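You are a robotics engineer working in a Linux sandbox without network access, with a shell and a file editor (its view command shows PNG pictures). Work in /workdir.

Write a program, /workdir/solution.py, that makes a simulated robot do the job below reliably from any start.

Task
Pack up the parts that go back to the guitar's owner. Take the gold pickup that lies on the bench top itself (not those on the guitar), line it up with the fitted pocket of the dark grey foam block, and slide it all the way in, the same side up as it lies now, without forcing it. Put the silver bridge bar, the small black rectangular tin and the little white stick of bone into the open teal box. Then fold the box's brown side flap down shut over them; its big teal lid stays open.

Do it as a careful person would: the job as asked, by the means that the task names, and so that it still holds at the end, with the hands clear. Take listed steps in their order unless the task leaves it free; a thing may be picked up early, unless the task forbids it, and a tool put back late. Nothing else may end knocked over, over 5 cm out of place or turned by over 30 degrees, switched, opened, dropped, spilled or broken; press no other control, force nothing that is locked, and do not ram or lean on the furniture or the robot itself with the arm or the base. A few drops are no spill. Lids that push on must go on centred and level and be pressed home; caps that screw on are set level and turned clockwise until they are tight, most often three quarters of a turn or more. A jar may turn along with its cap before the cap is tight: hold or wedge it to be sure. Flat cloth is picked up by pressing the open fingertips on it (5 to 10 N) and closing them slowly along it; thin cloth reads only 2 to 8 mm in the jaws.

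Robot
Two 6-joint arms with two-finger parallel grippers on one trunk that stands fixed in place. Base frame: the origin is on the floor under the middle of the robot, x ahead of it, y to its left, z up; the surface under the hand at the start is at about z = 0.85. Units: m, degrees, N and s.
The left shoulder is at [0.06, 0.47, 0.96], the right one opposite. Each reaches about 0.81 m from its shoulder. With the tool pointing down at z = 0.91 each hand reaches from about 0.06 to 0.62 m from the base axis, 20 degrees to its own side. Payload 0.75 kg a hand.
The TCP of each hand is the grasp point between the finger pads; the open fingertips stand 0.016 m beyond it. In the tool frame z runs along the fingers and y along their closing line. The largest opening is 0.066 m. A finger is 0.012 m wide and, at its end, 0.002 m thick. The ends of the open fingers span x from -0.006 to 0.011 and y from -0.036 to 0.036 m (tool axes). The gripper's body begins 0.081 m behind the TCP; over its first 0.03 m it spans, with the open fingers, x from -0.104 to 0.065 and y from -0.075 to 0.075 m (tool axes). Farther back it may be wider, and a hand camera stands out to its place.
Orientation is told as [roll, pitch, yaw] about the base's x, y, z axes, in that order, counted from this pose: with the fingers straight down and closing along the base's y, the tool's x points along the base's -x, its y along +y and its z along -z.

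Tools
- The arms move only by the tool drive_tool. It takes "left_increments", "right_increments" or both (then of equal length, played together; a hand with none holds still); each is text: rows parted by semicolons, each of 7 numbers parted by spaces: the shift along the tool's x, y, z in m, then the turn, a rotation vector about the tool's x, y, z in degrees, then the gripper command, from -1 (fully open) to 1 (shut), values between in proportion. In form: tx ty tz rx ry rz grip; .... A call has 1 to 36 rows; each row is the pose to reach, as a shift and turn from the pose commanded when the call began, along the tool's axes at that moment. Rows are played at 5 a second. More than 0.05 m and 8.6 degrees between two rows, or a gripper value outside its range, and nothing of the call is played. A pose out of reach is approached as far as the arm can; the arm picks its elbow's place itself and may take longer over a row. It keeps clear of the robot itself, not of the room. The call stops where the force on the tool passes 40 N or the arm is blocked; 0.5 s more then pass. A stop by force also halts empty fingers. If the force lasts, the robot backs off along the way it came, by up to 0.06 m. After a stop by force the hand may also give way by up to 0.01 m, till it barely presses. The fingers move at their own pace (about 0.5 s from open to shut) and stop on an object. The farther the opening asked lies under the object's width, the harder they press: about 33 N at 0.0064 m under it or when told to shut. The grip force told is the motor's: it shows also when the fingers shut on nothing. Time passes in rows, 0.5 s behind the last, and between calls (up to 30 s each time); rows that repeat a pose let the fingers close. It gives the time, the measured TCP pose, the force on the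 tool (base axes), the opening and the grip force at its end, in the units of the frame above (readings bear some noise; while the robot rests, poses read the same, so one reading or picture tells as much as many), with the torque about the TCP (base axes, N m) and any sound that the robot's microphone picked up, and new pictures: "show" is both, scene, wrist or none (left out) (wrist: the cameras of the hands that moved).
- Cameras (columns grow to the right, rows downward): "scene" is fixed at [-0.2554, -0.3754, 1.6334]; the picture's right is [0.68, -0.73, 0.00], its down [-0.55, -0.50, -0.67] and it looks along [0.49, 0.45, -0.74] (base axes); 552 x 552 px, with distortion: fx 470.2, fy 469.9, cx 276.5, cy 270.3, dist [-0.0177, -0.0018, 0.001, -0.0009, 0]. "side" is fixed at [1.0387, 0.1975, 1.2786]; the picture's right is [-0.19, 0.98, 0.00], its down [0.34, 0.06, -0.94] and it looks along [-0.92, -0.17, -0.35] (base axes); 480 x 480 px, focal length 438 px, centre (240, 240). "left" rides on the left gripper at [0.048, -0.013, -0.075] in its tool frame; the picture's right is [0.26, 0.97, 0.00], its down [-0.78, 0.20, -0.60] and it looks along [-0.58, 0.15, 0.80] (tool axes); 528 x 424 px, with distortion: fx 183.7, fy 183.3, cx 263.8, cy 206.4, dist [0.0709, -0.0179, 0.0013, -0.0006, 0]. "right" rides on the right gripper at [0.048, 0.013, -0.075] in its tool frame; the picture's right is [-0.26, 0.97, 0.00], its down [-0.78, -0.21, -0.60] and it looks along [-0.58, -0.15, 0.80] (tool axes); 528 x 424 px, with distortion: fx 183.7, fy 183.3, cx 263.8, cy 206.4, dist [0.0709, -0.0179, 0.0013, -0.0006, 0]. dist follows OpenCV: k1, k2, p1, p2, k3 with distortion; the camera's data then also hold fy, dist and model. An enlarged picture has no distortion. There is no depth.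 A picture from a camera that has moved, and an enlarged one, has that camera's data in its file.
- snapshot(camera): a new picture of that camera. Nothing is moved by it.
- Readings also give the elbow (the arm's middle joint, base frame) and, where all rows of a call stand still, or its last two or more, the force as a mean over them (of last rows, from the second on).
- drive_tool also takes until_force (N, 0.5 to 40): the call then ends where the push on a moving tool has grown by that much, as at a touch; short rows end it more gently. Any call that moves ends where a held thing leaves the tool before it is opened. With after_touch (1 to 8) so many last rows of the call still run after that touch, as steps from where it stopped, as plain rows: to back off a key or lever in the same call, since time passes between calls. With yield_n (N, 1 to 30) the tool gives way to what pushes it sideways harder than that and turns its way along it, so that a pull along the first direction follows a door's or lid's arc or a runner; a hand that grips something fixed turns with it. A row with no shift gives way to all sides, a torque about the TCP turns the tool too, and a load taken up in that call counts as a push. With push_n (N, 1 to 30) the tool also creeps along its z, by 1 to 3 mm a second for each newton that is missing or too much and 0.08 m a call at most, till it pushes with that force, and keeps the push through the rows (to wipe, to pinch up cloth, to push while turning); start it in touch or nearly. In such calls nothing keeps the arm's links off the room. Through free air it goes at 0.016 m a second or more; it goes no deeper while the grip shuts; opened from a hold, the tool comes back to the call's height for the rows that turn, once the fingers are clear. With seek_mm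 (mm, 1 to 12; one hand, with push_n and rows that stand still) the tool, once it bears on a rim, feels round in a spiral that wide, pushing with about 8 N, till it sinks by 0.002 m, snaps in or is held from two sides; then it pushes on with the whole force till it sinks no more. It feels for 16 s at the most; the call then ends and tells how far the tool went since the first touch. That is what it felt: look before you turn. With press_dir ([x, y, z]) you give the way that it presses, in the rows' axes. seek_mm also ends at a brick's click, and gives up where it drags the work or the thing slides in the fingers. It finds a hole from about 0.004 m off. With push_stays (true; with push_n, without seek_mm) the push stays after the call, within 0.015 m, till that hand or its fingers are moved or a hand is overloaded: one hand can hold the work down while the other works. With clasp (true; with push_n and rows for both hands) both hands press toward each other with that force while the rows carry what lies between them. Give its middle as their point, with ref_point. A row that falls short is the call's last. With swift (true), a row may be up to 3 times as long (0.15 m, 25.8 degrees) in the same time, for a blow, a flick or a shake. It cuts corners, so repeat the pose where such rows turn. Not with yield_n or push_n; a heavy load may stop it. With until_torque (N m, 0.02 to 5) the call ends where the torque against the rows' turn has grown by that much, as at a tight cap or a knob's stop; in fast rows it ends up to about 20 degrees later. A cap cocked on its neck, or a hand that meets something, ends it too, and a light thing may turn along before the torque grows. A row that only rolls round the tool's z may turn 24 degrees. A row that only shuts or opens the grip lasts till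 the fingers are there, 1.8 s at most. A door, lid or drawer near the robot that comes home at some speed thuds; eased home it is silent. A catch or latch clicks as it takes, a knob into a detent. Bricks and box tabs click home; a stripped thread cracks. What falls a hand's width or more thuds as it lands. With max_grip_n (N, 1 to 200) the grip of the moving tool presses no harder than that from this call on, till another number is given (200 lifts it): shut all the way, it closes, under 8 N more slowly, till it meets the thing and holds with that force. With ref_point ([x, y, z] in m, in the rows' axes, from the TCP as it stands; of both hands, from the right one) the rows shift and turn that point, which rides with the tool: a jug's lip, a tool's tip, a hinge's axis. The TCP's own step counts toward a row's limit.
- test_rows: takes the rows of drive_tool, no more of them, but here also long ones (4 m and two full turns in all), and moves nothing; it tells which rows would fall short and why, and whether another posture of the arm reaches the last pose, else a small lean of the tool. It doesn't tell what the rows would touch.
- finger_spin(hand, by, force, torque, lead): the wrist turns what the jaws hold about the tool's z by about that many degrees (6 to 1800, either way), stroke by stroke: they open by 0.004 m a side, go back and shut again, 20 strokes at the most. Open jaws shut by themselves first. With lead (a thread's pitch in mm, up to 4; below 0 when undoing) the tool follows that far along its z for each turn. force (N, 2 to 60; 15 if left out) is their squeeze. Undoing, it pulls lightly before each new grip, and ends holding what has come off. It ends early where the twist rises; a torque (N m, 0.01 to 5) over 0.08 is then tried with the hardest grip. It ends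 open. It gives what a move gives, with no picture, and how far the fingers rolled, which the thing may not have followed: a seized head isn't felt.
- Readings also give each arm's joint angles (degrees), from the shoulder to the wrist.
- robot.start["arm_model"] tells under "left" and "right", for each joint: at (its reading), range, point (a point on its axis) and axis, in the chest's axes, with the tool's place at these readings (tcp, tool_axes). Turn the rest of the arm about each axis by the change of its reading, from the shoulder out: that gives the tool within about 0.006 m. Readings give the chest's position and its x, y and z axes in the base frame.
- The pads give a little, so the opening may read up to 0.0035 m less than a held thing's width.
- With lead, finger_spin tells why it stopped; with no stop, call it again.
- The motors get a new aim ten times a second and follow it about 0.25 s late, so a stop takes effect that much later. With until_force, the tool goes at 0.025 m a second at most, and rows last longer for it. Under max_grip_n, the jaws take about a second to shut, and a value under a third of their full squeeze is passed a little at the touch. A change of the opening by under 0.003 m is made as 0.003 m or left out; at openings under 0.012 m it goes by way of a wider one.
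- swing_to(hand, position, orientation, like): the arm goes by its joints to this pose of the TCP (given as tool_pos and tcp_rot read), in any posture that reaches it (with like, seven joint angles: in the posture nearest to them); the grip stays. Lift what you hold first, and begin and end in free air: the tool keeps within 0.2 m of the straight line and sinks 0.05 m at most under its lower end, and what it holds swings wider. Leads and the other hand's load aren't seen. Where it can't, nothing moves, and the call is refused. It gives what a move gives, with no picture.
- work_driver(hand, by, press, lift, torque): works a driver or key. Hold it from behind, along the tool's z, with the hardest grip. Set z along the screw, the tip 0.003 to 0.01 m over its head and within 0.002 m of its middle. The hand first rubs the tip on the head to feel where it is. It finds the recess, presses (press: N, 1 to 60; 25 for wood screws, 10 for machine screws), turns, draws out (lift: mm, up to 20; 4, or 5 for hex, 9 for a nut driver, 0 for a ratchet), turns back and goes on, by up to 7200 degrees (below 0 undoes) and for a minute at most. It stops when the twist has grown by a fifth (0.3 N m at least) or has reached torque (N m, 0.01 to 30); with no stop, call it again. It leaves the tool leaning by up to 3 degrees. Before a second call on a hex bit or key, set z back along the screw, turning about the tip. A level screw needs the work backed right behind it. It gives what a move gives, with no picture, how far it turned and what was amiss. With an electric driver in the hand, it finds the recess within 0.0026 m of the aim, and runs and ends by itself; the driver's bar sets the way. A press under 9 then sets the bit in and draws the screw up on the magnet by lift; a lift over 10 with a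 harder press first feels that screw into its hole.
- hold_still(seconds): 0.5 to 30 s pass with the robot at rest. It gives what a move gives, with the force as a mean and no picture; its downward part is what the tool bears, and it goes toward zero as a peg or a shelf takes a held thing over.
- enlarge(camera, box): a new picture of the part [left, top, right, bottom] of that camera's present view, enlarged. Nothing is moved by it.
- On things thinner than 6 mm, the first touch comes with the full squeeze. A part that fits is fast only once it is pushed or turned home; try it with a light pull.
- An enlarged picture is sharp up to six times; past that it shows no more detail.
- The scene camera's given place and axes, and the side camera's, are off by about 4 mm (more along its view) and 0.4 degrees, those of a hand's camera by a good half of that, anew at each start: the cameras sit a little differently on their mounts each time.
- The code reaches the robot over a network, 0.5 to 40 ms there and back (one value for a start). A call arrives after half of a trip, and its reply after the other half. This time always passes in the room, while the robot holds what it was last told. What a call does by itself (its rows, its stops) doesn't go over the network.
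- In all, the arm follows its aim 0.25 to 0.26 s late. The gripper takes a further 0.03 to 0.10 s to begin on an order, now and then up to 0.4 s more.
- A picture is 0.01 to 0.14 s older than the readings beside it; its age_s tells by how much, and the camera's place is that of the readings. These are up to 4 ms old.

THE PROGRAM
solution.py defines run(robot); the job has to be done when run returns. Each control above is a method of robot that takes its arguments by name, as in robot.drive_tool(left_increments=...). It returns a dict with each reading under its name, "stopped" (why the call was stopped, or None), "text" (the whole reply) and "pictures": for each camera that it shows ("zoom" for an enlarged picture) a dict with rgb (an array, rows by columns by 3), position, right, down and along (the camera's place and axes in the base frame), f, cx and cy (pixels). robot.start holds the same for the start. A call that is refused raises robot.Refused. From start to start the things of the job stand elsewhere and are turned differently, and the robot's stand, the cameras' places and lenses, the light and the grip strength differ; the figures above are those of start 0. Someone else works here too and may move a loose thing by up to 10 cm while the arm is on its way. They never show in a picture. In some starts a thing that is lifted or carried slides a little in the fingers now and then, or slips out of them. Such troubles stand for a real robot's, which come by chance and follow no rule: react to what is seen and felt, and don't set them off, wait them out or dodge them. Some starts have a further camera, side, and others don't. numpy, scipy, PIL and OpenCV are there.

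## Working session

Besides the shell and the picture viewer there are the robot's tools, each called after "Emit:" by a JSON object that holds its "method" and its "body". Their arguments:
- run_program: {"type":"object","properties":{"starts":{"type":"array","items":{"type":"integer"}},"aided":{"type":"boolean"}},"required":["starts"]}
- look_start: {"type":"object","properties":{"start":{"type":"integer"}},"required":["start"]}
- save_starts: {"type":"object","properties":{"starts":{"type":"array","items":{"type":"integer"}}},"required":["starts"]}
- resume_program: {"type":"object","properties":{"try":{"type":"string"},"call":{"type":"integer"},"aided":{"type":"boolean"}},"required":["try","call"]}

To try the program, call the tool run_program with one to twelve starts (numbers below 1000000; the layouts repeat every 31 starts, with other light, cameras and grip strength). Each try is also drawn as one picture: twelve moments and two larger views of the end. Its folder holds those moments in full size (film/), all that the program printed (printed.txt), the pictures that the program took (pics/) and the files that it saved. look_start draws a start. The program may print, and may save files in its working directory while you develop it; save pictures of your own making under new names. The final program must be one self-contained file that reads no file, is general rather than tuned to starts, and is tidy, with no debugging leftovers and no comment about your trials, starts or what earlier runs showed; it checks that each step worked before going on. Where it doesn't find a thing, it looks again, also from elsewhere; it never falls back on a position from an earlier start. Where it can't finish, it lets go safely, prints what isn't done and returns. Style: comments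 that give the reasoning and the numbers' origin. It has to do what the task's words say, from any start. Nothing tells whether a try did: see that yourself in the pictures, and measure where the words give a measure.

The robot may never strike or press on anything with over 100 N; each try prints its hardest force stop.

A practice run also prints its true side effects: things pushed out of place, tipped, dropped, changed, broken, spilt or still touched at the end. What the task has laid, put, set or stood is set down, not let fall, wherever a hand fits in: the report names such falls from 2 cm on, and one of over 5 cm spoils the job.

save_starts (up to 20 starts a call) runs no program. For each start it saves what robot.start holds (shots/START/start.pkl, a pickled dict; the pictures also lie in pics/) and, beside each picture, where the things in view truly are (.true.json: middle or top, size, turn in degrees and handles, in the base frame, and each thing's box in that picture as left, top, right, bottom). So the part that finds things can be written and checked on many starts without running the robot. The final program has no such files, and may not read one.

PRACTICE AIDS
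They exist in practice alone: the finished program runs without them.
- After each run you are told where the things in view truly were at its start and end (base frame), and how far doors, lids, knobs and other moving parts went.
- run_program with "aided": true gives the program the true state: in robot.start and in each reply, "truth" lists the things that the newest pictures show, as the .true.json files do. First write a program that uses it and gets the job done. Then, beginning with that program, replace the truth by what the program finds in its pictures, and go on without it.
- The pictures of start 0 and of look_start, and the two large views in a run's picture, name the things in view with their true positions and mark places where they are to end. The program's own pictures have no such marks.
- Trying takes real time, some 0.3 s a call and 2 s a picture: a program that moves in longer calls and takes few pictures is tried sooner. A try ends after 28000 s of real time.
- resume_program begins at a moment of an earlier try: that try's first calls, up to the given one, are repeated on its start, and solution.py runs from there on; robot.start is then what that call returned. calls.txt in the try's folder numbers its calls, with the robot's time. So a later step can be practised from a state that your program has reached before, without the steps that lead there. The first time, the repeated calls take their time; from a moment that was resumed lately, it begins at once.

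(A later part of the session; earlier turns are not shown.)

```bash
cd /workdir && cat src/d_things.py src/e_hand.py src/f_plan.py
```

```text
# ----------------------------------------------------------------------------
# The things, in mm, measured in enlarged pictures. Each has its origin on the
# bench under its middle, x along its length.
# ----------------------------------------------------------------------------

def rectangle(length, width, z, x=0.0, corner=0.0):
    """Level outline, with its corners cut off by corner."""
    a, b, c = length / 2, width / 2, corner
    half = np.array([(a, c - b), (a, b - c), (a - c, b), (c - a, b)] if c else [(a, -b), (a, b)])
    return np.array([(x + u, v, z) for u, v in (*half, *-half)])


def walls(foot, top, paint):
    return [([foot[i - 1], foot[i], top[i], top[i - 1]], paint) for i in range(len(top))]


def block(top, paint):
    """The faces of a solid that reaches from the outline top down to the bench."""
    return [(top, paint)] + walls(np.multiply(top, (1, 1, 0)), top, paint)


def in_metres(frame):
    return np.c_[frame[:, :3], frame[:, 3] * (MM, MM, MM, 1)]


def slab(x, y, z, frame=np.eye(4)):
    """An obstacle that spans these ranges of the frame: its pose and its half sizes."""
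    spans = np.array([x, y, z]) * MM
    return in_metres(frame) @ shift(*spans.mean(1)), np.ptp(spans, axis=1) / 2


class Thing:
    """grain: the step of a search for it. half_turn: it looks the same turned by 180 degrees.
    tipped: its shape when it lies on its side.
    """

    def __init__(self, name, shape, size, grain, zone, solids=None, half_turn=True, tipped=None):
        self.name, self.zone, self.grain = name, np.array(zone), grain * MM
        self.shape, self.upright, self.tipped = shape, shape, tipped
        self.upright_size = np.array(size) * MM
        length, width, height = size
        self.small = height < 15
        self.solids = solids or [slab((-length / 2, length / 2), (-width / 2, width / 2), (0, height))]
        period = np.pi if half_turn else 2 * np.pi
        self.yaws = np.linspace(0, period, int(period * length / 2.5 / grain), endpoint=False)
        self.pose = None  # not found yet, or in a hand
        self.seen_by = None  # the hand whose camera gave the pose
        self.handled = False  # once it has been in a hand it may lie any way up
        self.fallen = False

    @property
    def size(self):
        return self.upright_size[[0, 2, 1]] if self.shape is self.tipped else self.upright_size

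    def shapes(self):
        return [self.upright, self.tipped] if self.handled and self.tipped else [self.shape]

    def marks(self):
        """Two points on its top that a camera should have in sight."""
        return carry(self.pose, self.size * [(-0.3, 0, 1), (0.3, 0, 1)])

    def outline(self, border=0.0):
        """Points that frame the thing for a picture."""
        return np.vstack([carry(self.pose, self.shape.points[::4]) + border * np.array(d)
                          for d in ((1, 0, 0), (-1, 0, 0), (0, 1, 0), (0, -1, 0))])


# The box's flap hinges on its -x wall and its lid on its +y wall.
BOX_RIM, BOX_FLOOR = 56.5, 3.0
FLAP_HINGE = shift(-64.7, 0, 57)
FLAP = np.array([(-1.5, -63, 0.8), (61.7, -54.3, 0.8), (61.7, 51.9, 0.8), (-1.5, 62.5, 0.8)])
FLAP_OPEN = 126 * DEG
LID = shift(0, 66.9, 58) @ turn("z", -90 * DEG) @ turn("y", -118.2 * DEG)


def box_shape(flap_angle):
    rim = rectangle(130.2, 133.4, BOX_RIM)
    flap = carry(FLAP_HINGE @ turn("y", -flap_angle) @ shift(z=np.array([0, -0.3])), FLAP)
    lid = carry(LID, rectangle(138.7, 130, 1.9, x=66.35))
    tuck = carry(LID, np.array([(135.7, -62, 0), (135.7, 62, 0), (135.7, 62, -18), (135.7, -62, -18)]))
    lining = [(63.8, -65, BOX_FLOOR), (63.8, 65, BOX_FLOOR), (63.8, 65, 56.8), (63.8, -65, 56.8)]
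    stripe = [(-65.1, -66.9, 0), (65.1, -66.9, 0), (65.1, -66.9, 7.1), (-65.1, -66.9, 7.1)]
    return Shape([*walls(rim * (1, 1, 0), rim, TEAL), (flap[0], TEAL), (flap[1], BROWN), (lid, TEAL),
                  (lining, BROWN), (stripe, BROWN)], [(rim * (1, 1, 0), TEAL), (tuck, TEAL)], spacing=3)


def box_solids(flap_angle):
    sides = [slab((-65, 65), (s * 64, s * 67), (0, 57)) for s in (1, -1)]
    sides += [slab((s * 62, s * 65), (-67, 67), (0, 57)) for s in (1, -1)]
    return [*sides, slab((0, 136), (-65, 65), (-1, 2), LID), slab((133, 136), (-62, 62), (-19, 0), LID),
            slab((0, 62), (-62, 62), (-1, 1), FLAP_HINGE @ turn("y", -flap_angle))]


# The foam's origin is under the middle of its pocket.
FOAM_TOP, POCKET_FLOOR, POCKET = 24.6, 4.0, (71.6, 38.6)
FOAM_OUTLINE = [(-55.88, 59.49), (48.04, 65.89), (53.85, -58.8), (-45.62, -58.43)]
PICKUP_BODY = (70.0, 37.2, 17.4)


def foam_shape():
    pocket = [(rectangle(*POCKET, FOAM_TOP + 0.02), ANY), (rectangle(86.6, 13.9, FOAM_TOP + 0.01), ANY)]
    return Shape(block([(x, y, FOAM_TOP) for x, y in FOAM_OUTLINE], DARK) + pocket, spacing=1.8)


def pickup_shape():
    """It lies face down: two feet and the coiled cable stand up from its back."""
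    top, cable = rectangle(70, 37.56, 17.4, corner=1.5), rectangle(72, 24, 25, corner=8)
    faces = [(top, GOLD), *walls(rectangle(69.8, 36.5, 0.5, corner=1.5), top, GOLD),
             *((rectangle(8.9, 12.2, 28.8, x), GOLD) for x in (-38, 38))]
    return Shape(faces, [(cable, GOLD), *walls(rectangle(68, 24, 17.4, corner=8), cable, GOLD)])


def bridge_shape():
    """A low bar with round ends and a post hole in each; its saddles stand inside the outline."""
    holes = [(rectangle(4.4, 4.4, 7.55, x, corner=1.3), DARK) for x in (-37.2, 37.2)]
    return Shape(block(rectangle(84, 12.3, 7.5, corner=3.5), SILVER) + holes, spacing=1.6)


def tin_shape():
    """Its lid overhangs a little."""
    top = rectangle(44.4, 31, 10)
    return Shape([(top, BLACK), *walls(rectangle(43.4, 29.6, 0), top, BLACK)], spacing=1.8)


def flap_shape():
    """The flap alone, in the frame of its hinge."""
    return Shape([(FLAP, ANY)], spacing=2)


def make_things(edge):
    """A zone holds the ranges of x and y in which a thing is looked for first."""
    free = (edge - 0.01, edge + 0.29)  # from the bench's edge up to the guitar and its mat
    right = (free, (-0.5, -0.02))
    return (Thing("box", box_shape(FLAP_OPEN), (130, 134, BOX_RIM), 7, (free, (-0.25, 0.15)),
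                  box_solids(FLAP_OPEN), half_turn=False),
            Thing("foam block", foam_shape(), (108, 126, FOAM_TOP), 5, (free, (-0.03, 0.37)),
                  [slab((-55, 53), (-59, 65), (0, FOAM_TOP))], half_turn=False),
            Thing("pickup", pickup_shape(), (85, 37.2, 29), 4, (free, (0.15, 0.55))),
            Thing("bridge", bridge_shape(), (84, 12, 14), 3, right,
                  tipped=Shape(block(rectangle(82, 7.5, 12.3), SILVER), spacing=1.8)),
            Thing("tin", tin_shape(), (44, 30, 10), 3, right),
            Thing("bone", Shape(block(rectangle(43, 5, 8), LIGHT), spacing=1.5), (43, 5, 8), 2, right,
                  tipped=Shape(block(rectangle(43, 7.7, 5), LIGHT), spacing=1.8)))


# ----------------------------------------------------------------------------
# The hand: its bulk, its camera, and getting about without touching anything
# ----------------------------------------------------------------------------

# Sections of a finger in the tool frame, mm: z, x from, x to, thickness.
FINGER = np.array([(-78, -30, 27, 24), (-56, -30, 27, 24), (-19, -15, 18, 19), (16, -6, 11, 3)])


def finger_balls(opening):
    """Both fingers as balls: rows of x, y, z and radius."""
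    z, share, side = grid([14.5, 12, 9, 5, 0, -6, -13, -21, -31, -43, -56, -70], np.linspace(0, 1, 4), (1, -1))
    low, high, thick = (np.interp(z, FINGER[:, 0], column) for column in FINGER.T[1:])
    return np.c_[low + thick / 2 + share * (high - low - thick), side * (opening / MM + thick) / 2,
                 z, thick / 2] * MM


def packed_balls(*spans):
    """Balls of 13 mm that fill a block, given by its ranges in mm."""
    centres = grid(*(np.linspace(a + 10, b - 10, round((b - a - 20) / 15) + 1) for a, b in spans))
    return np.c_[np.transpose(centres), np.full(len(centres[0]), 13)] * MM


BODY = np.vstack([packed_balls((-46, 30), (-76, 76), (-112, -78)),  # the fingers' rail
                  packed_balls((-106, -30), (-28, 28), (-150, -79)),  # the bracket opposite the camera
                  packed_balls((25, 66), (-28, 28), (-100, -62)),  # the camera
                  [(0, 0, z, 0.045) for z in (-0.13, -0.16, -0.19, -0.22)]])  # the wrist
FOREARM = np.array([(0, 0, z, 0.04) for z in np.arange(0.1, 0.3, 0.03)])
CLUTTER_X, CLUTTER_TOP = 0.49, TABLE + 0.06  # the guitar and the tools that lie behind the work


def fingertip_shape():
    """The ends of the open fingers as the hand camera sees them."""
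    faces, blanks = [], []
    for side in (1, -1):
        tip = np.array([(-1.25, 0, 16), (9.1, 0, 16), (9.1, 2, 16)])
        waist = np.array([(-13.3, 3.2, -19), (17.5, 3.5, -19), (15.05, 19, -19)])
        tip, waist, root = ((ring + (0, 33, 0)) * (1, side, 1) for ring in (tip, waist, 1.3 * waist - 0.3 * tip))
        faces += walls(tip, waist, DARK)[1:]
        blanks += walls(waist, root, DARK)[1:]
    return Shape(faces, blanks, spacing=1.5)


def crowding(gap):
    """Cost of a clearance: nothing from 12 mm on, and ruled out at none."""
    return np.inf if gap <= 0 else max(0, 1 - gap / (12 * MM)) ** 2


class Hand(Arm):
    def __init__(self, robot, side, things):
        super().__init__(robot, side)
        self.things = things
        self.camera = Camera(robot, side)
        self.mount = inverse(self.read) @ self.camera.plain.pose
        self.calibrated = False
        # The thing in the fingers, its pose in the tool frame, and the tool's pose as it was taken.
        self.load, self.hold, self.origin = None, None, None

    def masked(self, view, hide_load=True):
        """Mark the fingers, their feet and the load as in the way."""
        view.free[:] = 1
        for side in (1, -1):
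            rings = [[(x, side * (self.width / 2 / MM + y), z + 1) for x in (low, high) for y in (-1, thick)]
                     for z, low, high, thick in FINGER[1:]]
            foot = [(x, side * y, -52) for x in (-60, 20) for y in (self.width / 2 / MM, 80)]
            for part in (rings[0] + rings[1], rings[1] + rings[2], foot):
                view.hide(carry(self.pose, np.array(part) * MM))
        if self.load and hide_load:
            view.hide(carry(self.pose @ self.hold, self.load.shape.points * 1.05))
        return view

    def look(self, points, hide_load=True):
        self.camera.plain.pose = self.pose @ self.mount
        return self.masked(self.camera.zoom(points), hide_load)

    def faces(self, thing):
        """Whether most of the thing is in the camera's picture, and near."""
        view = self.masked_plain()
        return (view.shows(view.pixels(thing.outline())).mean() > 0.6
                and np.linalg.norm((thing.pose - view.pose)[:3, 3]) < 0.35 and self.sees(self.q, thing.marks(), thing))

    def masked_plain(self):
        self.camera.plain.pose = self.pose @ self.mount
        return self.masked(self.camera.plain)

    def sight_fingers(self):
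        """Fit the open fingers, which tell how the camera really sits on the hand."""
        shape = fingertip_shape()
        self.camera.plain.pose = self.mount
        return Sighting(self.camera.zoom(shape.points * (1.3, 1.2, 1.3)), shape, np.eye(4),
                        np.repeat([2.5 * MM, 1e-5], 3), 8 * MM)

    def gap(self, centres, radii, ignore=None, wary=True):
        """Least distance from balls to the known things, less the doubt about their places."""
        solids = [(thing.pose @ frame, half, 2 if thing.seen_by is self else 10 if self.calibrated else 25)
                  for thing in self.things if thing.pose is not None and thing is not ignore
                  for frame, half in thing.solids]
        if not solids:
            return np.inf
        frames, halves, doubts = (np.array(part) for part in zip(*solids))
        frames = inverse(frames)
        local = frames[:, :3, :3] @ centres.reshape(-1, 3).T + frames[:, :3, 3:]
        outside = np.maximum(np.abs(local) - halves[..., None], 0)
        distance = np.sqrt((outside * outside).sum(1)) - wary * doubts[:, None] * MM
        return (distance.min(0).reshape(centres.shape[:-1]) - radii).min()

    def clearance(self, q, opening=None, ignore=None):
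        """Least room around fingers, load, hand and forearm over a stack of joint angles."""
        forearm, tool = self.frames(q)
        front = finger_balls(self.width if opening is None else opening)
        if self.load:
            points = carry(self.hold, self.load.shape.points[::4])
            front = np.vstack([front, np.c_[points, np.full(len(points), MM)]])
        body = np.concatenate([carry(tool, BODY[:, :3]), carry(forearm, FOREARM[:, :3])], 1)
        radii = np.r_[BODY[:, 3], FOREARM[:, 3]]
        ground = np.where(body[..., 0] + radii > CLUTTER_X, CLUTTER_TOP, TABLE + 0.01)
        return min((body[..., 2] - radii - ground).min(), self.gap(body, radii),
                   self.gap(carry(tool, front[:, :3]), front[:, 3], ignore))

    def sees(self, q, points, ignore=None):
        """Whether nothing stands between the camera and the points."""
        eye = (self.pose_at(q) @ self.mount)[:3, 3]
        return self.gap(np.linspace(points + 0.05 * (eye - points), eye, 60), 0, ignore, wary=False) > 2 * MM

    def choose(self, paths, costs, extra_cost, purpose):
        """The cheapest of many tool paths that the arm can follow: its index and joint angles.

        Costs count in radians of lean. extra_cost(index, joint angles) is dear to
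        work out, so it is asked only of paths that can still win.
        """
        q = self.joints_for(paths)
        spare = self.spare(q).min(-1)
        costs = costs + 0.3 * np.clip(1 - spare / (15 * DEG), 0, 1) + 0.02 * np.abs(q[:, 0, 5] - self.q[5])
        best, least = None, np.inf
        for index in np.argsort(costs):
            if costs[index] >= least:
                break
            if spare[index] > 0:
                total = costs[index] + extra_cost(index, q[index])
                if total < least:
                    best, least = index, total
        if best is None:
            raise Trouble(f"the {self.side} hand has no room to {purpose}")
        return best, q[best]

    def heading(self, point):
        """A turn about z that makes x point from the shoulder toward the point."""
        return turn("z", np.arctan2(*(point - self.shoulder)[1::-1]))

    def vantage(self, points, distance, outward=0, sideways=0, spin=0, ignore=None):
        """Joint angles that aim the fingers at the points, as near as may be to the view asked for."""
        point = points.mean(0)
        leans = np.arange(-40, 51, 10)
        far, out, side, spun = grid((1, 1.3, 1.7), leans, leans[:-1], np.arange(-150, 151, 30))
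        poses = (shift(*point) @ self.heading(point) @ turn("y", -out * DEG) @ turn("x", side * DEG)
                 @ turn("z", spun * DEG) @ DOWN @ shift(z=-far * distance))
        costs = 0.7 * (far - 1) + (np.hypot(out - outward, side - sideways) + 0.15 * np.abs(spun - spin)) * DEG

        def extra_cost(_, q):
            return crowding(self.clearance(q) - 8 * MM) if self.sees(q[0], points, ignore) else np.inf

        return self.choose(poses[:, None], costs, extra_cost, "look")[1][0]

    def exits(self, q, height):
        """Postures at that height above and around q, leaning out as far as reach needs."""
        pose = self.pose_at(q)
        heading = self.heading(pose[:3, 3])
        leaned = heading @ turn("y", -np.arange(0, 50, 8) * DEG) @ heading.T @ shift(*-pose[:3, 3]) @ pose
        back = self.joints_for(pose @ shift(z=max(height - pose[2, 3], 0) / pose[2, 2]))
        if self.spare(back) > 2 * DEG:
            yield 0, back
        for aside, way in [(0, 0), *zip(*grid((0.05, 0.11), np.arange(6) * 60 * DEG))]:
            x, y = pose[:2, 3] + aside * np.array([np.cos(way), np.sin(way)])
            postures = self.joints_for(shift(x, y, max(height, pose[2, 3])) @ leaned)
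            yield from ((aside, posture) for posture in postures[self.spare(postures) > 2 * DEG][:1])

    def route(self, goal):
        """The lowest way to goal that keeps 15 mm from things, or as much as its ends do."""
        ends = np.array([self.q, goal])
        room = min(15 * MM, self.clearance(ends) - 2 * MM)
        low = self.pose_at(ends)[:, 2, 3].min()

        def clear(a, b):
            steps = self.subdivide([a, b], 0.015)
            return self.pose_at(steps)[:, 2, 3].min() > low - 8 * MM and self.clearance(steps) >= room

        if clear(*ends):
            return [goal]
        for height in np.arange(low + 0.02, TABLE + 0.34, 0.03):
            outs, ins = ([way for way in self.exits(end, height) if clear(end, way[1])] for end in ends)
            for (_, a), (_, b) in sorted(((a, b) for a in outs for b in ins), key=lambda p: p[0][0] + p[1][0]):
                if clear(a, b):
                    return [a, b, goal]
        raise Trouble(f"the {self.side} hand finds no free way")

    def travel(self, goal):
        self.follow(self.route(goal))

    def go_straight(self, poses, stride=0.01, free=True):
        """Follow tool poses that lie close together."""
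        q = self.joints_for(np.array(poses))
        if self.spare(q).min() < -2 * DEG:
            raise Trouble(f"the {self.side} hand cannot reach")
        self.follow(q, stride, free)


# ----------------------------------------------------------------------------
# Choosing how to take, seat, set down and fold. Each plan weighs many tool
# paths and gives back the one that leans least and has room and reach.
# ----------------------------------------------------------------------------

FINGER_ROOM = 12 * MM  # the fingers open this much wider than the thing
RELEASE = 7 * MM  # and this much to let go of it
LIFT = 38 * MM  # a first lift, which keeps a part below the overhang of lid and flap
HOVER = np.array([75, 50, 25, 12, 0]) * MM  # heights of an approach, along the tool


def plan_grasp(hand, thing, onward=None):
    """Returns the tool pose in the thing's frame and the width between the fingers.

    onward(hold) adds the cost of what is to be done with the thing, held that way.
    """
    length, width = thing.size[:2]
    if thing.name == "pickup":
        # The fingers cannot enter the pocket, so they take only the top 9 mm.
        along, spin, pitch, roll = grid([0], (0, 180), np.arange(-30, 31, 10), [0])
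        height = (PICKUP_BODY[2] - 9) * MM
    else:
        along, spin, pitch, roll = grid(np.arange(-3, 4) * length / 8, (0, 180, 90, 270),
                                        np.arange(-48, 49, 12), np.arange(-30, 31, 10))
        height = 1.5 * MM
    endwise = spin % 180 == 90
    widths = np.where(endwise, length, width)
    pitch, roll = pitch * DEG, roll * DEG
    height = height + 6 * MM * np.abs(np.sin(pitch)) + (widths / 2 + 2 * MM) * np.abs(np.sin(roll))
    grasps = (shift(along, 0, height) @ turn("z", spin * DEG) @ turn("y", pitch) @ turn("x", roll)
              @ DOWN @ inverse(TIP))
    costs = np.abs(pitch) + 3 * np.abs(roll) + 2.5 * np.abs(along) / length + 0.7 * endwise
    costs[(widths + FINGER_ROOM > WIDE_OPEN) | (endwise & (along != 0)) | (height > 0.75 * thing.size[2])] = np.inf

    def extra_cost(index, q):
        cost = crowding(hand.clearance(q, widths[index] + FINGER_ROOM, ignore=thing))
        return cost + onward(inverse(grasps[index])) if onward and cost < np.inf else cost

    best, _ = hand.choose(thing.pose @ grasps[:, None] @ shift(z=-HOVER), costs, extra_cost,
                          f"take the {thing.name}")
    return grasps[best], widths[best]


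def seating_poses(corner):
    """The pickup's way into the pocket, in the foam's frame; corner is a pair of signs.

    It has only 0.8 mm of play a side, less than the arm can aim. So it is tipped
    until one corner hangs lowest, that corner is dipped in 3 mm short of the
    pocket's corner and slid home, and then the pickup is levelled while it leans
    on those two walls, which square it up.
    """
    # Inward from the pocket's corner and above the rim (mm), share of the tilt.
    inward, above, tilt = np.array([(3, 22, 1), (3, 6, 1), (3, -3, 1), (-0.5, -3, 1), (-1.2, -3, 0.5),
                                    (-2, -3.5, 0), (-1.2, -7, 0)]).T
    sx, sy = corner
    return (shift(sx * (POCKET[0] / 2 - inward) * MM, sy * (POCKET[1] / 2 - inward) * MM, (FOAM_TOP + above) * MM)
            @ turn("y", sx * tilt * 5.5 * DEG) @ turn("x", -sy * tilt * 10 * DEG)
            @ shift(-sx * PICKUP_BODY[0] / 2 * MM, -sy * PICKUP_BODY[1] / 2 * MM))


def plan_seating(hand, foam, hold):
    """Returns the pickup's poses in the foam's frame, and what they cost."""
    ways = np.array([seating_poses(corner) @ turn("z", spin)
                     for corner in zip(*grid((1, -1), (1, -1))) for spin in (0, np.pi)])
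    paths = foam.pose @ ways @ inverse(hold)

    def extra_cost(_, q):
        return crowding(hand.clearance(q, PICKUP_BODY[1] * MM + FINGER_ROOM, ignore=foam))

    best, q = hand.choose(paths, 0.3 * np.arccos(-paths[:, 0, 2, 2]), extra_cost, "seat the pickup")
    return ways[best], extra_cost(best, q)


def plan_placing(hand, box, slot):
    """Tool poses in the box's frame that lower the load to the floor, as near slot as may be.

    The fingers widen upward, so near a wall the hand has to lean away from it.
    """
    places, leans = np.arange(-44, 45, 8) * MM, np.arange(-24, 25, 8) * DEG
    x, y, yaw, lean_x, lean_y = grid(places, places, np.arange(0, 360, 30) * DEG, leans, leans)
    parts = shift(x, y) @ turn("x", lean_x) @ turn("y", lean_y) @ turn("z", yaw)
    corners = carry(parts, np.transpose(grid((-0.5, 0.5), (-0.5, 0.5), [0])) * hand.load.size)
    tools = parts @ inverse(hand.hold)
    tips = carry(tools, finger_balls(hand.width + RELEASE)[:8, :3])
    drop = -np.minimum(corners[..., 2].min(1), tips[..., 2].min(1) - MM)  # of its middle, once let go
    costs = (8 * np.hypot(x - slot[0], y - slot[1]) + 5 * hand.load.size[0] * np.abs(np.sin(yaw - slot[2]))
             + 25 * drop + 0.3 * np.hypot(lean_x, lean_y))
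    # The load stays 5 mm from the walls, and the fingers cross the rim well inside it.
    fits = ((np.abs(corners[..., :2]).max((1, 2)) < 57 * MM) & (drop < 12 * MM)
            & (np.abs((tools @ shift(z=-0.04))[:, :2, 3]).max(1) < 36 * MM))
    paths = shift(z=np.array([72, 50, 32, 16, BOX_FLOOR]) * MM + drop[fits, None]) @ tools[fits, None]
    best, _ = hand.choose(box.pose @ paths, costs[fits],
                          lambda _, q: crowding(hand.clearance(q, hand.width + RELEASE)),
                          f"set the {hand.load.name} down")
    return paths[best]


def fingertip_arc(start):
    """The shut fingertips' way from behind the flap to its closed place: x, z from the hinge.

    Up to upright the flap's edge rides on the side of the fingers, which rise a
    little faster than it does, so that they lift it and do not shove the light
    box. From there the tips press on its back, 48 mm from the hinge, and they aim
    8 mm past shut, which presses the flap home with about 8 N.
    """
    angle = np.linspace(start, 0, 13)
    raised = np.clip((angle - 90 * DEG) / (36 * DEG), 0, 1)
    radius = np.interp(angle, [80 * DEG, 90 * DEG], [48, 61.7])
    drop = np.interp(angle, [80 * DEG, 90 * DEG], [0, 12]) + 6 * raised
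    arc = np.c_[radius * np.cos(angle) - 9 * np.sin(angle), radius * np.sin(angle) - drop]
    behind = arc[0] + (-10 * np.sin(start), 8 * max(np.cos(start), 0))
    return np.vstack([behind + (0, 35), behind + (0, 12), behind, arc, arc[-1] - (0, 8)])


def plan_folding(hands, box, start):
    """Which hand is to fold the flap down from the angle start, and its tool poses in the box's frame."""
    y, spin, out, side = grid((-20, -35, 0), np.arange(0, 360, 30) * DEG, np.arange(0, 41, 10) * DEG,
                              np.arange(-20, 21, 10) * DEG)
    x, z = (fingertip_arc(start) + FLAP_HINGE[[0, 2], 3]).T
    solids, seen_by, plans = box.solids, box.seen_by, []
    for hand, change in zip(hands, (0, 0.3)):  # changing hands has to be worth it
        heading = turn("z", -yaw_of(box.pose)) @ hand.heading(box.pose[:3, 3])
        turns = heading @ turn("y", -out) @ turn("x", side) @ heading.T @ turn("z", spin) @ DOWN
        paths = shift(x * MM, y[:, None] * MM, z * MM) @ turns[:, None] @ inverse(TIP)
        # The fingers' backs slope, and so does a hand that leans over the flap: both would bear down on it.
        costs = (np.hypot(out, side) + 0.4 * np.abs(np.sin(spin)) + 3 * np.maximum(-turns[:, 0, 2], 0)
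                 + 0.004 * np.abs(y + 20))
        box.solids, box.seen_by = solids[:-1], hand  # the flap itself is to be touched
        try:
            best, q = hand.choose(box.pose @ paths, costs, lambda _, q: crowding(hand.clearance(q, 0)), "fold")
            plans.append((change + costs[best] + crowding(hand.clearance(q, 0)), hand, paths[best]))
        except Trouble:
            continue
        finally:
            box.solids, box.seen_by = solids, seen_by
    if not plans:
        raise Trouble("neither hand has room to fold the flap")
    return min(plans, key=lambda plan: plan[0])[1:]
```

```bash
cd /workdir && cat src/g_eyes.py src/h_job.py
```

```text
# ----------------------------------------------------------------------------
# Finding the things
# ----------------------------------------------------------------------------

LIKELY, ENOUGH, SURE = 0.45, 0.55, 0.75  # shares of a thing's edges that are found


def reddish(colours):
    return colours[..., 0] > 1.3 * colours[..., 1] + 5


def bench_edge(view):
    """The x at which the bench top begins: just beyond its reddish wooden lip."""
    x = np.arange(0.12, 0.4, 2 * MM)
    pixels = view.pixels(np.transpose(grid(x, np.arange(-0.5, 0.5, 0.01), [TABLE])))
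    share = (reddish(look_up(view.image, pixels)) & view.shows(pixels)).reshape(len(x), -1).mean(1)
    return x[share >= 0.6 * share.max()].max() if share.max() > 0.15 else x[0]


def level(pose, z=TABLE):
    return flat(*pose[:2, 3], yaw_of(pose), z)


def apart(thing, a, b):
    """How far the thing's corners lie from each other at the two poses."""
    corners = np.transpose(grid((-0.5, 0.5), (-0.5, 0.5), [0])) * thing.size
    return np.linalg.norm(carry(a, corners) - carry(b, corners), axis=1).max()


def over(thing, points, border=0.0):
    """Which of the points lie within the thing's outline, seen from above."""
    return (np.abs(carry(inverse(thing.pose), points)[:, :2]) < thing.size[:2] / 2 + border).all(1)


def doubts(hand, thing):
    """How far a thing may be off its guess, off the bench and out of level, by who looks."""
    height, tilt = (5, 0.6) if hand is None else (1.5, 0.6) if hand.calibrated else (12, 4)
    if thing.handled and not thing.small:  # a dropped pickup may lean on the foam
        height, tilt = 6, 10
    return np.array([10 * MM, 10 * MM, height * MM, tilt * DEG, tilt * DEG, 8 * DEG])


def around(point, radius):
    return point[:2, None] + (-radius, radius)


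def cells_for(thing, things, zone):
    """Where in the zone the thing could lie: on the bench, in the box or on the foam."""
    x_range = np.maximum(zone[0], thing.zone[0, 0])
    cells = np.transpose(grid(np.arange(*x_range, thing.grain), np.arange(*zone[1], thing.grain), [TABLE]))
    under, height = (things[0], BOX_FLOOR) if thing.small else (things[1], FOAM_TOP)
    if thing.handled and under.pose is not None:
        cells[over(under, cells), 2] += height * MM
    return cells


def mask_decoys(view, thing, things, hand):
    """Hide the larger things and the bench's reddish lip, whose rims look like a bar or a stick."""
    for other in things[:things.index(thing)] if thing.small else things[:1]:
        if other is not thing and other.pose is not None:
            margin = 2.5 * MM if hand and other.seen_by is hand else 8 * MM
            for frame, half in other.solids:
                view.hide(carry(other.pose @ frame, CORNERS * (half + margin)))
    if thing.small:
        view.free[cv2.dilate(reddish(view.image).astype(np.uint8), np.ones((5, 5))) > 0] = 0
    return view


def search(view, thing, cells, hand):
    """The best fit of the thing on any of the cells, or None if none of them is in view."""
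    def fit_from(shape, pose):
        return Sighting(view, shape, pose, doubts(hand, thing), 1.5 * thing.grain)

    fits = [(fit_from(shape, pose), score) for shape in thing.shapes()
            for pose, score in likely_poses(view, shape, cells, thing.yaws, thing.grain, 5)]
    if not fits:
        return None
    best = max(fits, key=lambda fit: fit[0].support + fit[1])[0]
    # A poor fit may have caught a wrong edge: start it again from close by.
    steps = np.array([(0, 1), (0, -1), (1, 0), (-1, 0)]) * thing.grain if best.support < SURE else []
    return max([best, *(fit_from(shape, best.guess @ shift(*step)) for step in steps for shape in thing.shapes())],
               key=lambda fit: fit.support)


def resting_pose(pose, thing, box):
    """Things lie level on the bench or the box's floor; only the pickup may get onto the foam."""
    if thing.small:
        return level(pose, TABLE + BOX_FLOOR * MM * (box.pose is not None and over(box, pose[None, :3, 3])[0]))
    return pose if thing.handled and pose[2, 3] > TABLE + 5 * MM else level(pose)


def spot(hand, thing, radius=0.03):
    """Look for the thing within radius of where it was, without moving. Returns the sighting."""
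    view = mask_decoys(hand.look(thing.outline(radius / 2)), thing, hand.things, hand)
    doubt, least = doubts(hand, thing), 0.2
    if thing.seen_by is hand and not thing.small:  # a few edges tell that it has stayed put
        doubt, least = doubt * (0.4, 0.4, 1, 1, 1, 0.3), 0.07
    fit = Sighting(view, thing.shape, thing.pose, doubt, 1.5 * thing.grain, least)
    if fit.support < SURE:
        other = search(view, thing, cells_for(thing, hand.things, around(thing.pose[:, 3], radius)), hand)
        fit = other if other and other.support > fit.support + 0.05 else fit
    if fit.support < ENOUGH:
        return None
    thing.shape, thing.pose = fit.shape, resting_pose(fit.pose, thing, hand.things[0])
    thing.seen_by = hand if hand.calibrated else None
    return fit


def sweep(thing, things, zone, camera=None, hand=None):
    """A likely pose of the thing in a stretch of the bench, from one distant picture, or None."""
    frame = np.transpose(grid(*zone, (TABLE, TABLE + np.ptp(thing.shape.points[:, 2]))))
    view = mask_decoys(hand.look(frame) if hand else camera.zoom(frame), thing, things, hand)
    fit = search(view, thing, cells_for(thing, things, zone), hand)
    return resting_pose(fit.pose, thing, things[0]) if fit and fit.support > LIKELY else None


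def sight_load(hand):
    """See how the pickup sits in the fingers: they fix its yaw and roll, but it may slide and pitch."""
    held, shape = hand.pose @ hand.hold, hand.load.shape
    view = hand.look(carry(held, shape.points * 1.3), hide_load=False)
    doubt = [4 * MM, MM, 3 * MM, 2 * DEG, 6 * DEG, 2 * DEG]
    fit = Sighting(view, shape, held, doubt, 5 * MM)
    if fit.support < 0.65:
        for along, down, pitch in zip(*grid((-7, 0, 7), (0, 5), (-14, 0, 14))):
            other = Sighting(view, shape, held @ shift(along * MM, 0, -down * MM) @ turn("y", pitch * DEG),
                             doubt, 5 * MM)
            fit = other if other.support > fit.support + 0.05 else fit
    if fit.support < LIKELY:
        raise Trouble("the pickup cannot be made out in the fingers")
    hand.hold = inverse(hand.pose) @ fit.pose
    return fit.pose


def height_in_pocket(pose, foam):
    """How high above the bench the highest corner of the pickup's underside is."""
    return carry(inverse(foam) @ pose, rectangle(*PICKUP_BODY[:2], 0) * MM)[:, 2].max()


def is_seated(hand, pickup, foam):
    """Whether the pickup lies on the pocket's floor; the walls fix all but its height and tilt."""
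    seat = foam @ shift(z=POCKET_FLOOR * MM)
    view = hand.look(carry(seat, pickup.shape.points * 1.4))
    fit = Sighting(view, pickup.shape, seat, [0.7 * MM, 0.7 * MM, 6 * MM, 3 * DEG, 3 * DEG, DEG], 6 * MM)
    return fit.support > ENOUGH and height_in_pocket(fit.pose, foam) < (POCKET_FLOOR + 4) * MM


def flap_angle(hand, box):
    """Measure how far the flap stands open, and bring the box's pose and shape up to date."""
    view = hand.look(box.outline(0.01))
    angles = np.array([0, 10, 25, 45, 70, 100, 126]) * DEG
    fit = max((Sighting(view, box_shape(angle), box.pose, doubts(hand, box), 12 * MM) for angle in angles),
              key=lambda fit: fit.support)
    if fit.support < ENOUGH:
        return None
    hinge = fit.pose @ in_metres(FLAP_HINGE)
    only_hinge = np.array([0.5 * MM, 0.5 * MM, 0.5 * MM, 0.2 * DEG, 15 * DEG, 0.2 * DEG])
    flap = max((Sighting(view, flap_shape(), hinge @ turn("y", -angle), only_hinge, 6 * MM) for angle in angles),
               key=lambda fit: fit.support)
    if flap.support < 0.4:
        return None
    angle = -as_step(inverse(hinge) @ flap.pose)[4]
    box.pose, box.seen_by, box.shape, box.solids = level(fit.pose), hand, box_shape(angle), box_solids(angle)
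    return angle


# ----------------------------------------------------------------------------
# The job
# ----------------------------------------------------------------------------

# Views for calibration: distance, and outward lean, sideways lean and spin in degrees.
CALIBRATION_VIEWS = [(0.2, 0, 0, 0), (0.12, -10, 22, 60), (0.1, 25, 0, -20), (0.12, -10, -22, -70),
                     (0.15, 10, 15, -40), (0.15, 10, -15, 40), (0.18, 0, 0, 90)]
# Where each part is to lie in the box: x, y and yaw. Apart, they leave room for the fingers.
SLOTS = {"bridge": (-0.05, 0, np.pi / 2), "tin": (0.008, -0.024, 0), "bone": (0.008, 0.024, 0)}
TRIES = 6
SHUT = 4 * DEG  # the flap's angle is measured to about 1 degree


class Job:
    def __init__(self, robot):
        self.cameras = [Camera(robot, name) for name in ("scene", "side") if name in robot.start["pictures"]]
        self.things = make_things(bench_edge(self.cameras[0].plain))
        self.box, self.foam, self.pickup, *self.parts = self.things
        self.left, self.right = (Hand(robot, side, self.things) for side in ("left", "right"))
        self.hand = self.left  # only one hand is over the work at a time

    # ---- Getting ready

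    def rest_posture(self, hand):
        """Drawn in before its own shoulder, above the box's lid and out of the other's way."""
        return hand.joints_for(shift(0.25, 1.05 * hand.shoulder[1], TABLE + 0.25) @ DOWN)

    def park(self):
        hand = self.hand
        if hand.load:
            self.put_back()
        hand.travel(self.rest_posture(hand))
        hand.set_opening(WIDE_OPEN)

    def use(self, hand):
        if hand is not self.hand:
            self.park()
            self.hand = hand
        if not hand.calibrated:
            self.calibrate(self.foam if hand is self.left else self.box)
        return hand

    def wake(self):
        """Rise clear of the lid, whose place is not known yet, and find the cameras' true seats."""
        for self.hand in (self.right, self.left):
            hand = self.hand
            hand.follow([next(hand.exits(hand.q, TABLE + 0.27))[1], self.rest_posture(hand)])
            fingers = hand.sight_fingers()
            if fingers.support > ENOUGH:
                hand.mount = inverse(fingers.pose) @ hand.mount

    def survey(self):
        """A first idea of where the things lie; each is looked at closely before it is touched."""
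        for thing in self.things:
            for camera in self.cameras:
                if thing.pose is None:
                    thing.pose = sweep(thing, self.things, thing.zone, camera=camera)
        if self.box.pose is None:  # nothing low may be approached before the tall lid is found
            self.locate(self.box)

    def calibrate(self, thing):
        """Look at one large thing from several sides until the looks agree on the arm's offsets."""
        hand, looks = self.hand, []
        if thing.pose is None:
            self.locate(thing)
        anchor = thing.pose[:2, 3]
        for distance, *angles in CALIBRATION_VIEWS:
            hand.travel(hand.vantage(thing.marks(), distance + thing.size[2] / 2, *angles, ignore=thing))
            fit = spot(hand, thing, 0.08) or self.locate(thing)
            looks.append((hand.motors, inverse(hand.pose) @ fit.pose, fit.covariance))
            thing.pose, worst = hand.calibrate(looks, anchor)
            if worst > 6:  # the thing was moved, or a look was wrong
                looks = looks[-1:]
                thing.pose, _ = hand.calibrate(looks, anchor)
            if len(looks) == 4:
                hand.calibrated, thing.seen_by = True, hand
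                return
        raise Trouble(f"the {hand.side} hand's looks at the {thing.name} do not agree")

    # ---- Looking

    def scan(self, thing, point, distance):
        """Search the bench around the point with the hand's camera."""
        try:
            posture = self.hand.vantage(np.array([[*point[:2], TABLE + 0.01]]), distance, ignore=thing)
        except Trouble:
            return None
        self.hand.travel(posture)
        return sweep(thing, self.things, around(point, 0.55 * distance), hand=self.hand)

    def guesses(self, thing):
        """Places where the thing may be: where it was, then wherever a camera finds its like."""
        last = thing.pose
        yield last
        if last is not None:  # it is moved by 10 cm at the most, and seldom bounces farther
            yield self.scan(thing, last[:3, 3], 0.25)
        zone = thing.zone + [(0, 0.04), (-0.08, 0.08)]
        for camera in self.cameras:
            yield sweep(thing, self.things, zone, camera=camera)
        points = np.transpose(grid(zone[0].mean() + np.array([-0.08, 0.08]),
                                   np.linspace(*zone[1] + (0.08, -0.08), 4), [TABLE]))
        if thing is not self.box and self.box.pose is not None:  # in it, and under its lid and flap
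            sides = np.array([(0, 0, 0), (1, 0, 0), (-1, 0, 0), (0, 1, 0), (0, -1, 0)])
            points = np.vstack([points, carry(self.box.pose, 0.09 * sides)])
        middle = zone.mean(1) if last is None else last[:2, 3]
        for point in sorted(points, key=lambda point: np.linalg.norm(point[:2] - middle)):
            yield self.scan(thing, point, 0.2 if thing.small else 0.26)

    def locate(self, thing):
        """A fresh, close sighting of the thing."""
        hand, last = self.hand, thing.pose
        fit = last is not None and hand.faces(thing) and spot(hand, thing)
        if fit:
            return fit
        for guess in self.guesses(thing):
            if guess is None:
                continue
            thing.pose, thing.seen_by = guess, None
            try:
                posture = hand.vantage(thing.marks(), 0.06 + 0.8 * thing.size[0], ignore=thing)
            except Trouble:
                posture = None
            if posture is not None:
                hand.travel(posture)
                fit = spot(hand, thing, 0.05)
                if fit:
                    return fit
            thing.pose = last
        thing.pose = None if thing.small else last
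        raise Trouble(f"the {thing.name} is not to be seen")

    def check_stayed(self, thing, planned):
        """A look on the way: someone may have moved the thing since the plan was made."""
        posture, seen = self.hand.q, spot(self.hand, thing)
        if not seen:
            self.locate(thing)
        if apart(thing, thing.pose, planned) > 12 * MM:
            raise Trouble(f"the {thing.name} is not where it was")
        if not seen:
            self.hand.travel(posture)

    def in_box(self, part):
        return part.pose is not None and over(self.box, part.pose[None, :3, 3])[0]

    # ---- Taking and letting go

    def take(self, thing, onward=None):
        hand, planned = self.hand, thing.pose
        grasp, width = plan_grasp(hand, thing, onward)
        hand.set_opening(width + FINGER_ROOM)
        hand.travel(hand.joints_for(planned @ grasp @ shift(z=-HOVER[0])))
        for height in HOVER[2:4]:
            if not spot(hand, thing) or apart(thing, thing.pose, planned) > 12 * MM:
                raise Trouble(f"the {thing.name} is not where it was")
            hand.go_straight([thing.pose @ grasp @ shift(z=-height)])
        hand.settle(hand.joints_for(thing.pose @ grasp @ shift(z=-HOVER[3])))
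        if hand.touch_down(hand.joints_for(thing.pose @ grasp)) > 5 * MM:
            raise Trouble(f"the fingers landed on something at the {thing.name}")
        hand.set_opening(0)
        thing.handled = True
        if not max(width - 5 * MM, MM) < hand.width < width + 4 * MM:  # the pads give by up to 3.5 mm
            raise Trouble(f"the fingers missed the {thing.name}")
        hand.load, hand.hold, hand.origin = thing, inverse(grasp), thing.pose @ grasp
        thing.pose, thing.fallen = None, False
        hand.go_straight(hand.origin @ shift(z=-np.array([0.015, LIFT])))

    def let_go(self, floor):
        """Open the fingers a little; the load stays below them, on a floor of that height."""
        hand = self.hand
        hand.set_opening(min(max(hand.width + RELEASE + 2 * MM, 13 * MM), WIDE_OPEN))
        hand.load.pose, hand.load.seen_by = level(hand.pose @ hand.hold, floor), None
        hand.load = None

    def put_back(self):
        """Set the load down where it was taken."""
        hand = self.hand
        above = hand.origin @ shift(z=-LIFT)
        floor = (hand.origin @ hand.hold)[2, 3]
        hand.travel(hand.joints_for(above))
        hand.touch_down(hand.joints_for(hand.origin))
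        self.let_go(floor)
        hand.go_straight([above])

    # ---- The steps

    def seat_pickup(self):
        hand, foam, pickup = self.use(self.left), self.foam, self.pickup

        def onward(hold):
            try:
                return plan_seating(hand, foam, hold)[1]
            except Trouble:
                return np.inf

        if self.box.seen_by is not hand:  # its lid may overhang the way
            self.locate(self.box)
        if not hand.load:
            if pickup.handled and is_seated(hand, pickup, self.locate(foam).pose):
                return
            self.locate(pickup)
            self.take(pickup, onward)
        try:
            sight_load(hand)
            way, _ = plan_seating(hand, foam, hand.hold)
        except Trouble:  # it has slid too far in the fingers: take it afresh
            self.put_back()
            raise
        planned = foam.pose
        hand.travel(hand.joints_for(planned @ way[0] @ inverse(hand.hold)))
        for step in way[1:3]:  # the camera sees pocket and pickup together, so its own errors cancel
            self.check_stayed(foam, planned)
            sight_load(hand)
            tool = foam.pose @ step @ inverse(hand.hold)
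            hand.go_straight([tool], 0.005)
            hand.settle(hand.joints_for(tool))
        tools = foam.pose @ way @ inverse(hand.hold)
        hand.go_straight(tools[3:-1], 0.002, free=False)
        hand.touch_down(hand.joints_for(tools[-1]))
        if height_in_pocket(sight_load(hand), foam.pose) > (FOAM_TOP - 2.5) * MM:
            raise Trouble("the pickup has not entered the pocket")
        self.let_go(TABLE + POCKET_FLOOR * MM)
        hand.go_straight([shift(z=0.05) @ hand.pose])
        if not is_seated(hand, pickup, self.locate(foam).pose):
            raise Trouble("the pickup has not slid all the way in")

    def find_parts(self):
        """All three are seen closely first, so that taking one does not knock another."""
        self.use(self.right)
        for part in self.parts:
            if part.seen_by is None:
                self.locate(part)

    def pack(self, part):
        hand, box = self.use(self.right), self.box
        if hand.load not in (None, part):
            self.put_back()
        if not hand.load:
            self.locate(part)
            if self.in_box(part) and not part.fallen:
                return
            part.fallen = False  # what fell into the box gets one try at being laid down properly
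            self.take(part)
        path, planned = plan_placing(hand, box, SLOTS[part.name]), box.pose
        hand.travel(hand.joints_for(planned @ path[0]))
        self.check_stayed(box, planned)
        hand.go_straight(box.pose @ path[:-1])
        if hand.touch_down(hand.joints_for(box.pose @ path[-1])) > 12 * MM:
            raise Trouble(f"the {part.name} has not reached the box's floor")
        self.let_go(TABLE + BOX_FLOOR * MM)
        hand.go_straight(box.pose @ path[-2::-1])
        hand.set_opening(hand.opening + 0.015)
        self.locate(part)
        if not self.in_box(part):
            raise Trouble(f"the {part.name} is not in the box")

    def look_at_flap(self):
        """Its angle, seen from a slant across the hinge, where the height of its edge shows."""
        hand, box = self.hand, self.box
        hand.set_opening(WIDE_OPEN)
        for slant in (20, -20, 0):
            across = (hand.heading(box.pose[:3, 3]).T @ box.pose)[:2, 0]
            hand.travel(hand.vantage(box.marks(), 0.14, *slant * across * np.sign(across[0]), ignore=box))
            angle = flap_angle(hand, box)
            if angle is not None:
                return angle
        self.locate(box)
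        raise Trouble("the flap cannot be made out")

    def fold_flap(self):
        box, angle = self.box, self.look_at_flap()
        if angle < SHUT:
            return
        hand, path = plan_folding((self.hand, self.left if self.hand is self.right else self.right), box, angle)
        if hand is not self.hand:
            self.use(hand)
            self.look_at_flap()
        planned = box.pose
        hand.set_opening(0)
        hand.travel(hand.joints_for(planned @ path[0]))
        self.check_stayed(box, planned)
        hand.go_straight(box.pose @ path[:3])
        hand.go_straight(box.pose @ path[3:], 0.006, free=False)
        hand.play([hand.command] * 4)  # a moment for the fold to set
        hand.go_straight([shift(z=0.04) @ hand.pose])
        box.shape, box.solids = box_shape(0), box_solids(0)
        if self.look_at_flap() > SHUT:
            raise Trouble("the flap is not shut")

    # ---- Trying again

    def recover(self):
        """After trouble: note a lost load, and draw back from whatever is near."""
        hand = self.hand
        if hand.load:
            hand.set_opening(0)
            if hand.width < 2 * MM:
                hand.load.fallen = True
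                self.let_go(TABLE)
        elif hand.opening == 0 and hand.width > MM:  # shut on something that it should not hold
            hand.set_opening(min(hand.width + FINGER_ROOM, WIDE_OPEN))
        depth = TABLE + 0.085 - hand.pose[2, 3]
        if depth > 0:
            q = hand.joints_for(np.array([hand.pose @ shift(z=-depth), shift(z=depth) @ hand.pose]))
            hand.follow([max(q, key=lambda q: hand.clearance(q[None]) + min(hand.spare(q), 0))], 0.012)
        if not hand.load and hand.clearance(hand.q[None], WIDE_OPEN) > 0:
            hand.set_opening(WIDE_OPEN)  # out of the camera's way

    def persist(self, step, *arguments, tries=TRIES):
        """Repeat a step till it works. Each step starts from what it finds."""
        for attempt in range(tries + 1):
            try:
                if attempt:
                    self.recover()
                if attempt < tries:
                    step(*arguments)
                    return True
            except Trouble as trouble:
                print(f"Trouble: {trouble}.")
        return False

    def run(self):
        """Returns what is not done."""
        self.persist(self.wake)
        self.persist(self.survey, tries=2)
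        undone = [] if self.persist(self.seat_pickup) else ["the pickup is not seated in the foam"]
        self.persist(self.find_parts, tries=2)
        # The second round looks at each part once more before the flap hides it.
        packed = {part: self.persist(self.pack, part, tries=tries) for tries in (TRIES, 2) for part in self.parts}
        undone += [f"the {part.name} is not seen in the box" for part in self.parts if not packed[part]]
        left_out = self.hand.load or any(part.pose is not None and not self.in_box(part) for part in self.parts)
        if left_out or not self.persist(self.fold_flap):
            undone.append("the flap is not shut")
        if not self.persist(self.park, tries=3):
            undone.append("the hand is not clear")
        return undone


def run(robot):
    undone = Job(robot).run()
    print("Not done: " + "; ".join(undone) + "." if undone else "Done.")
```

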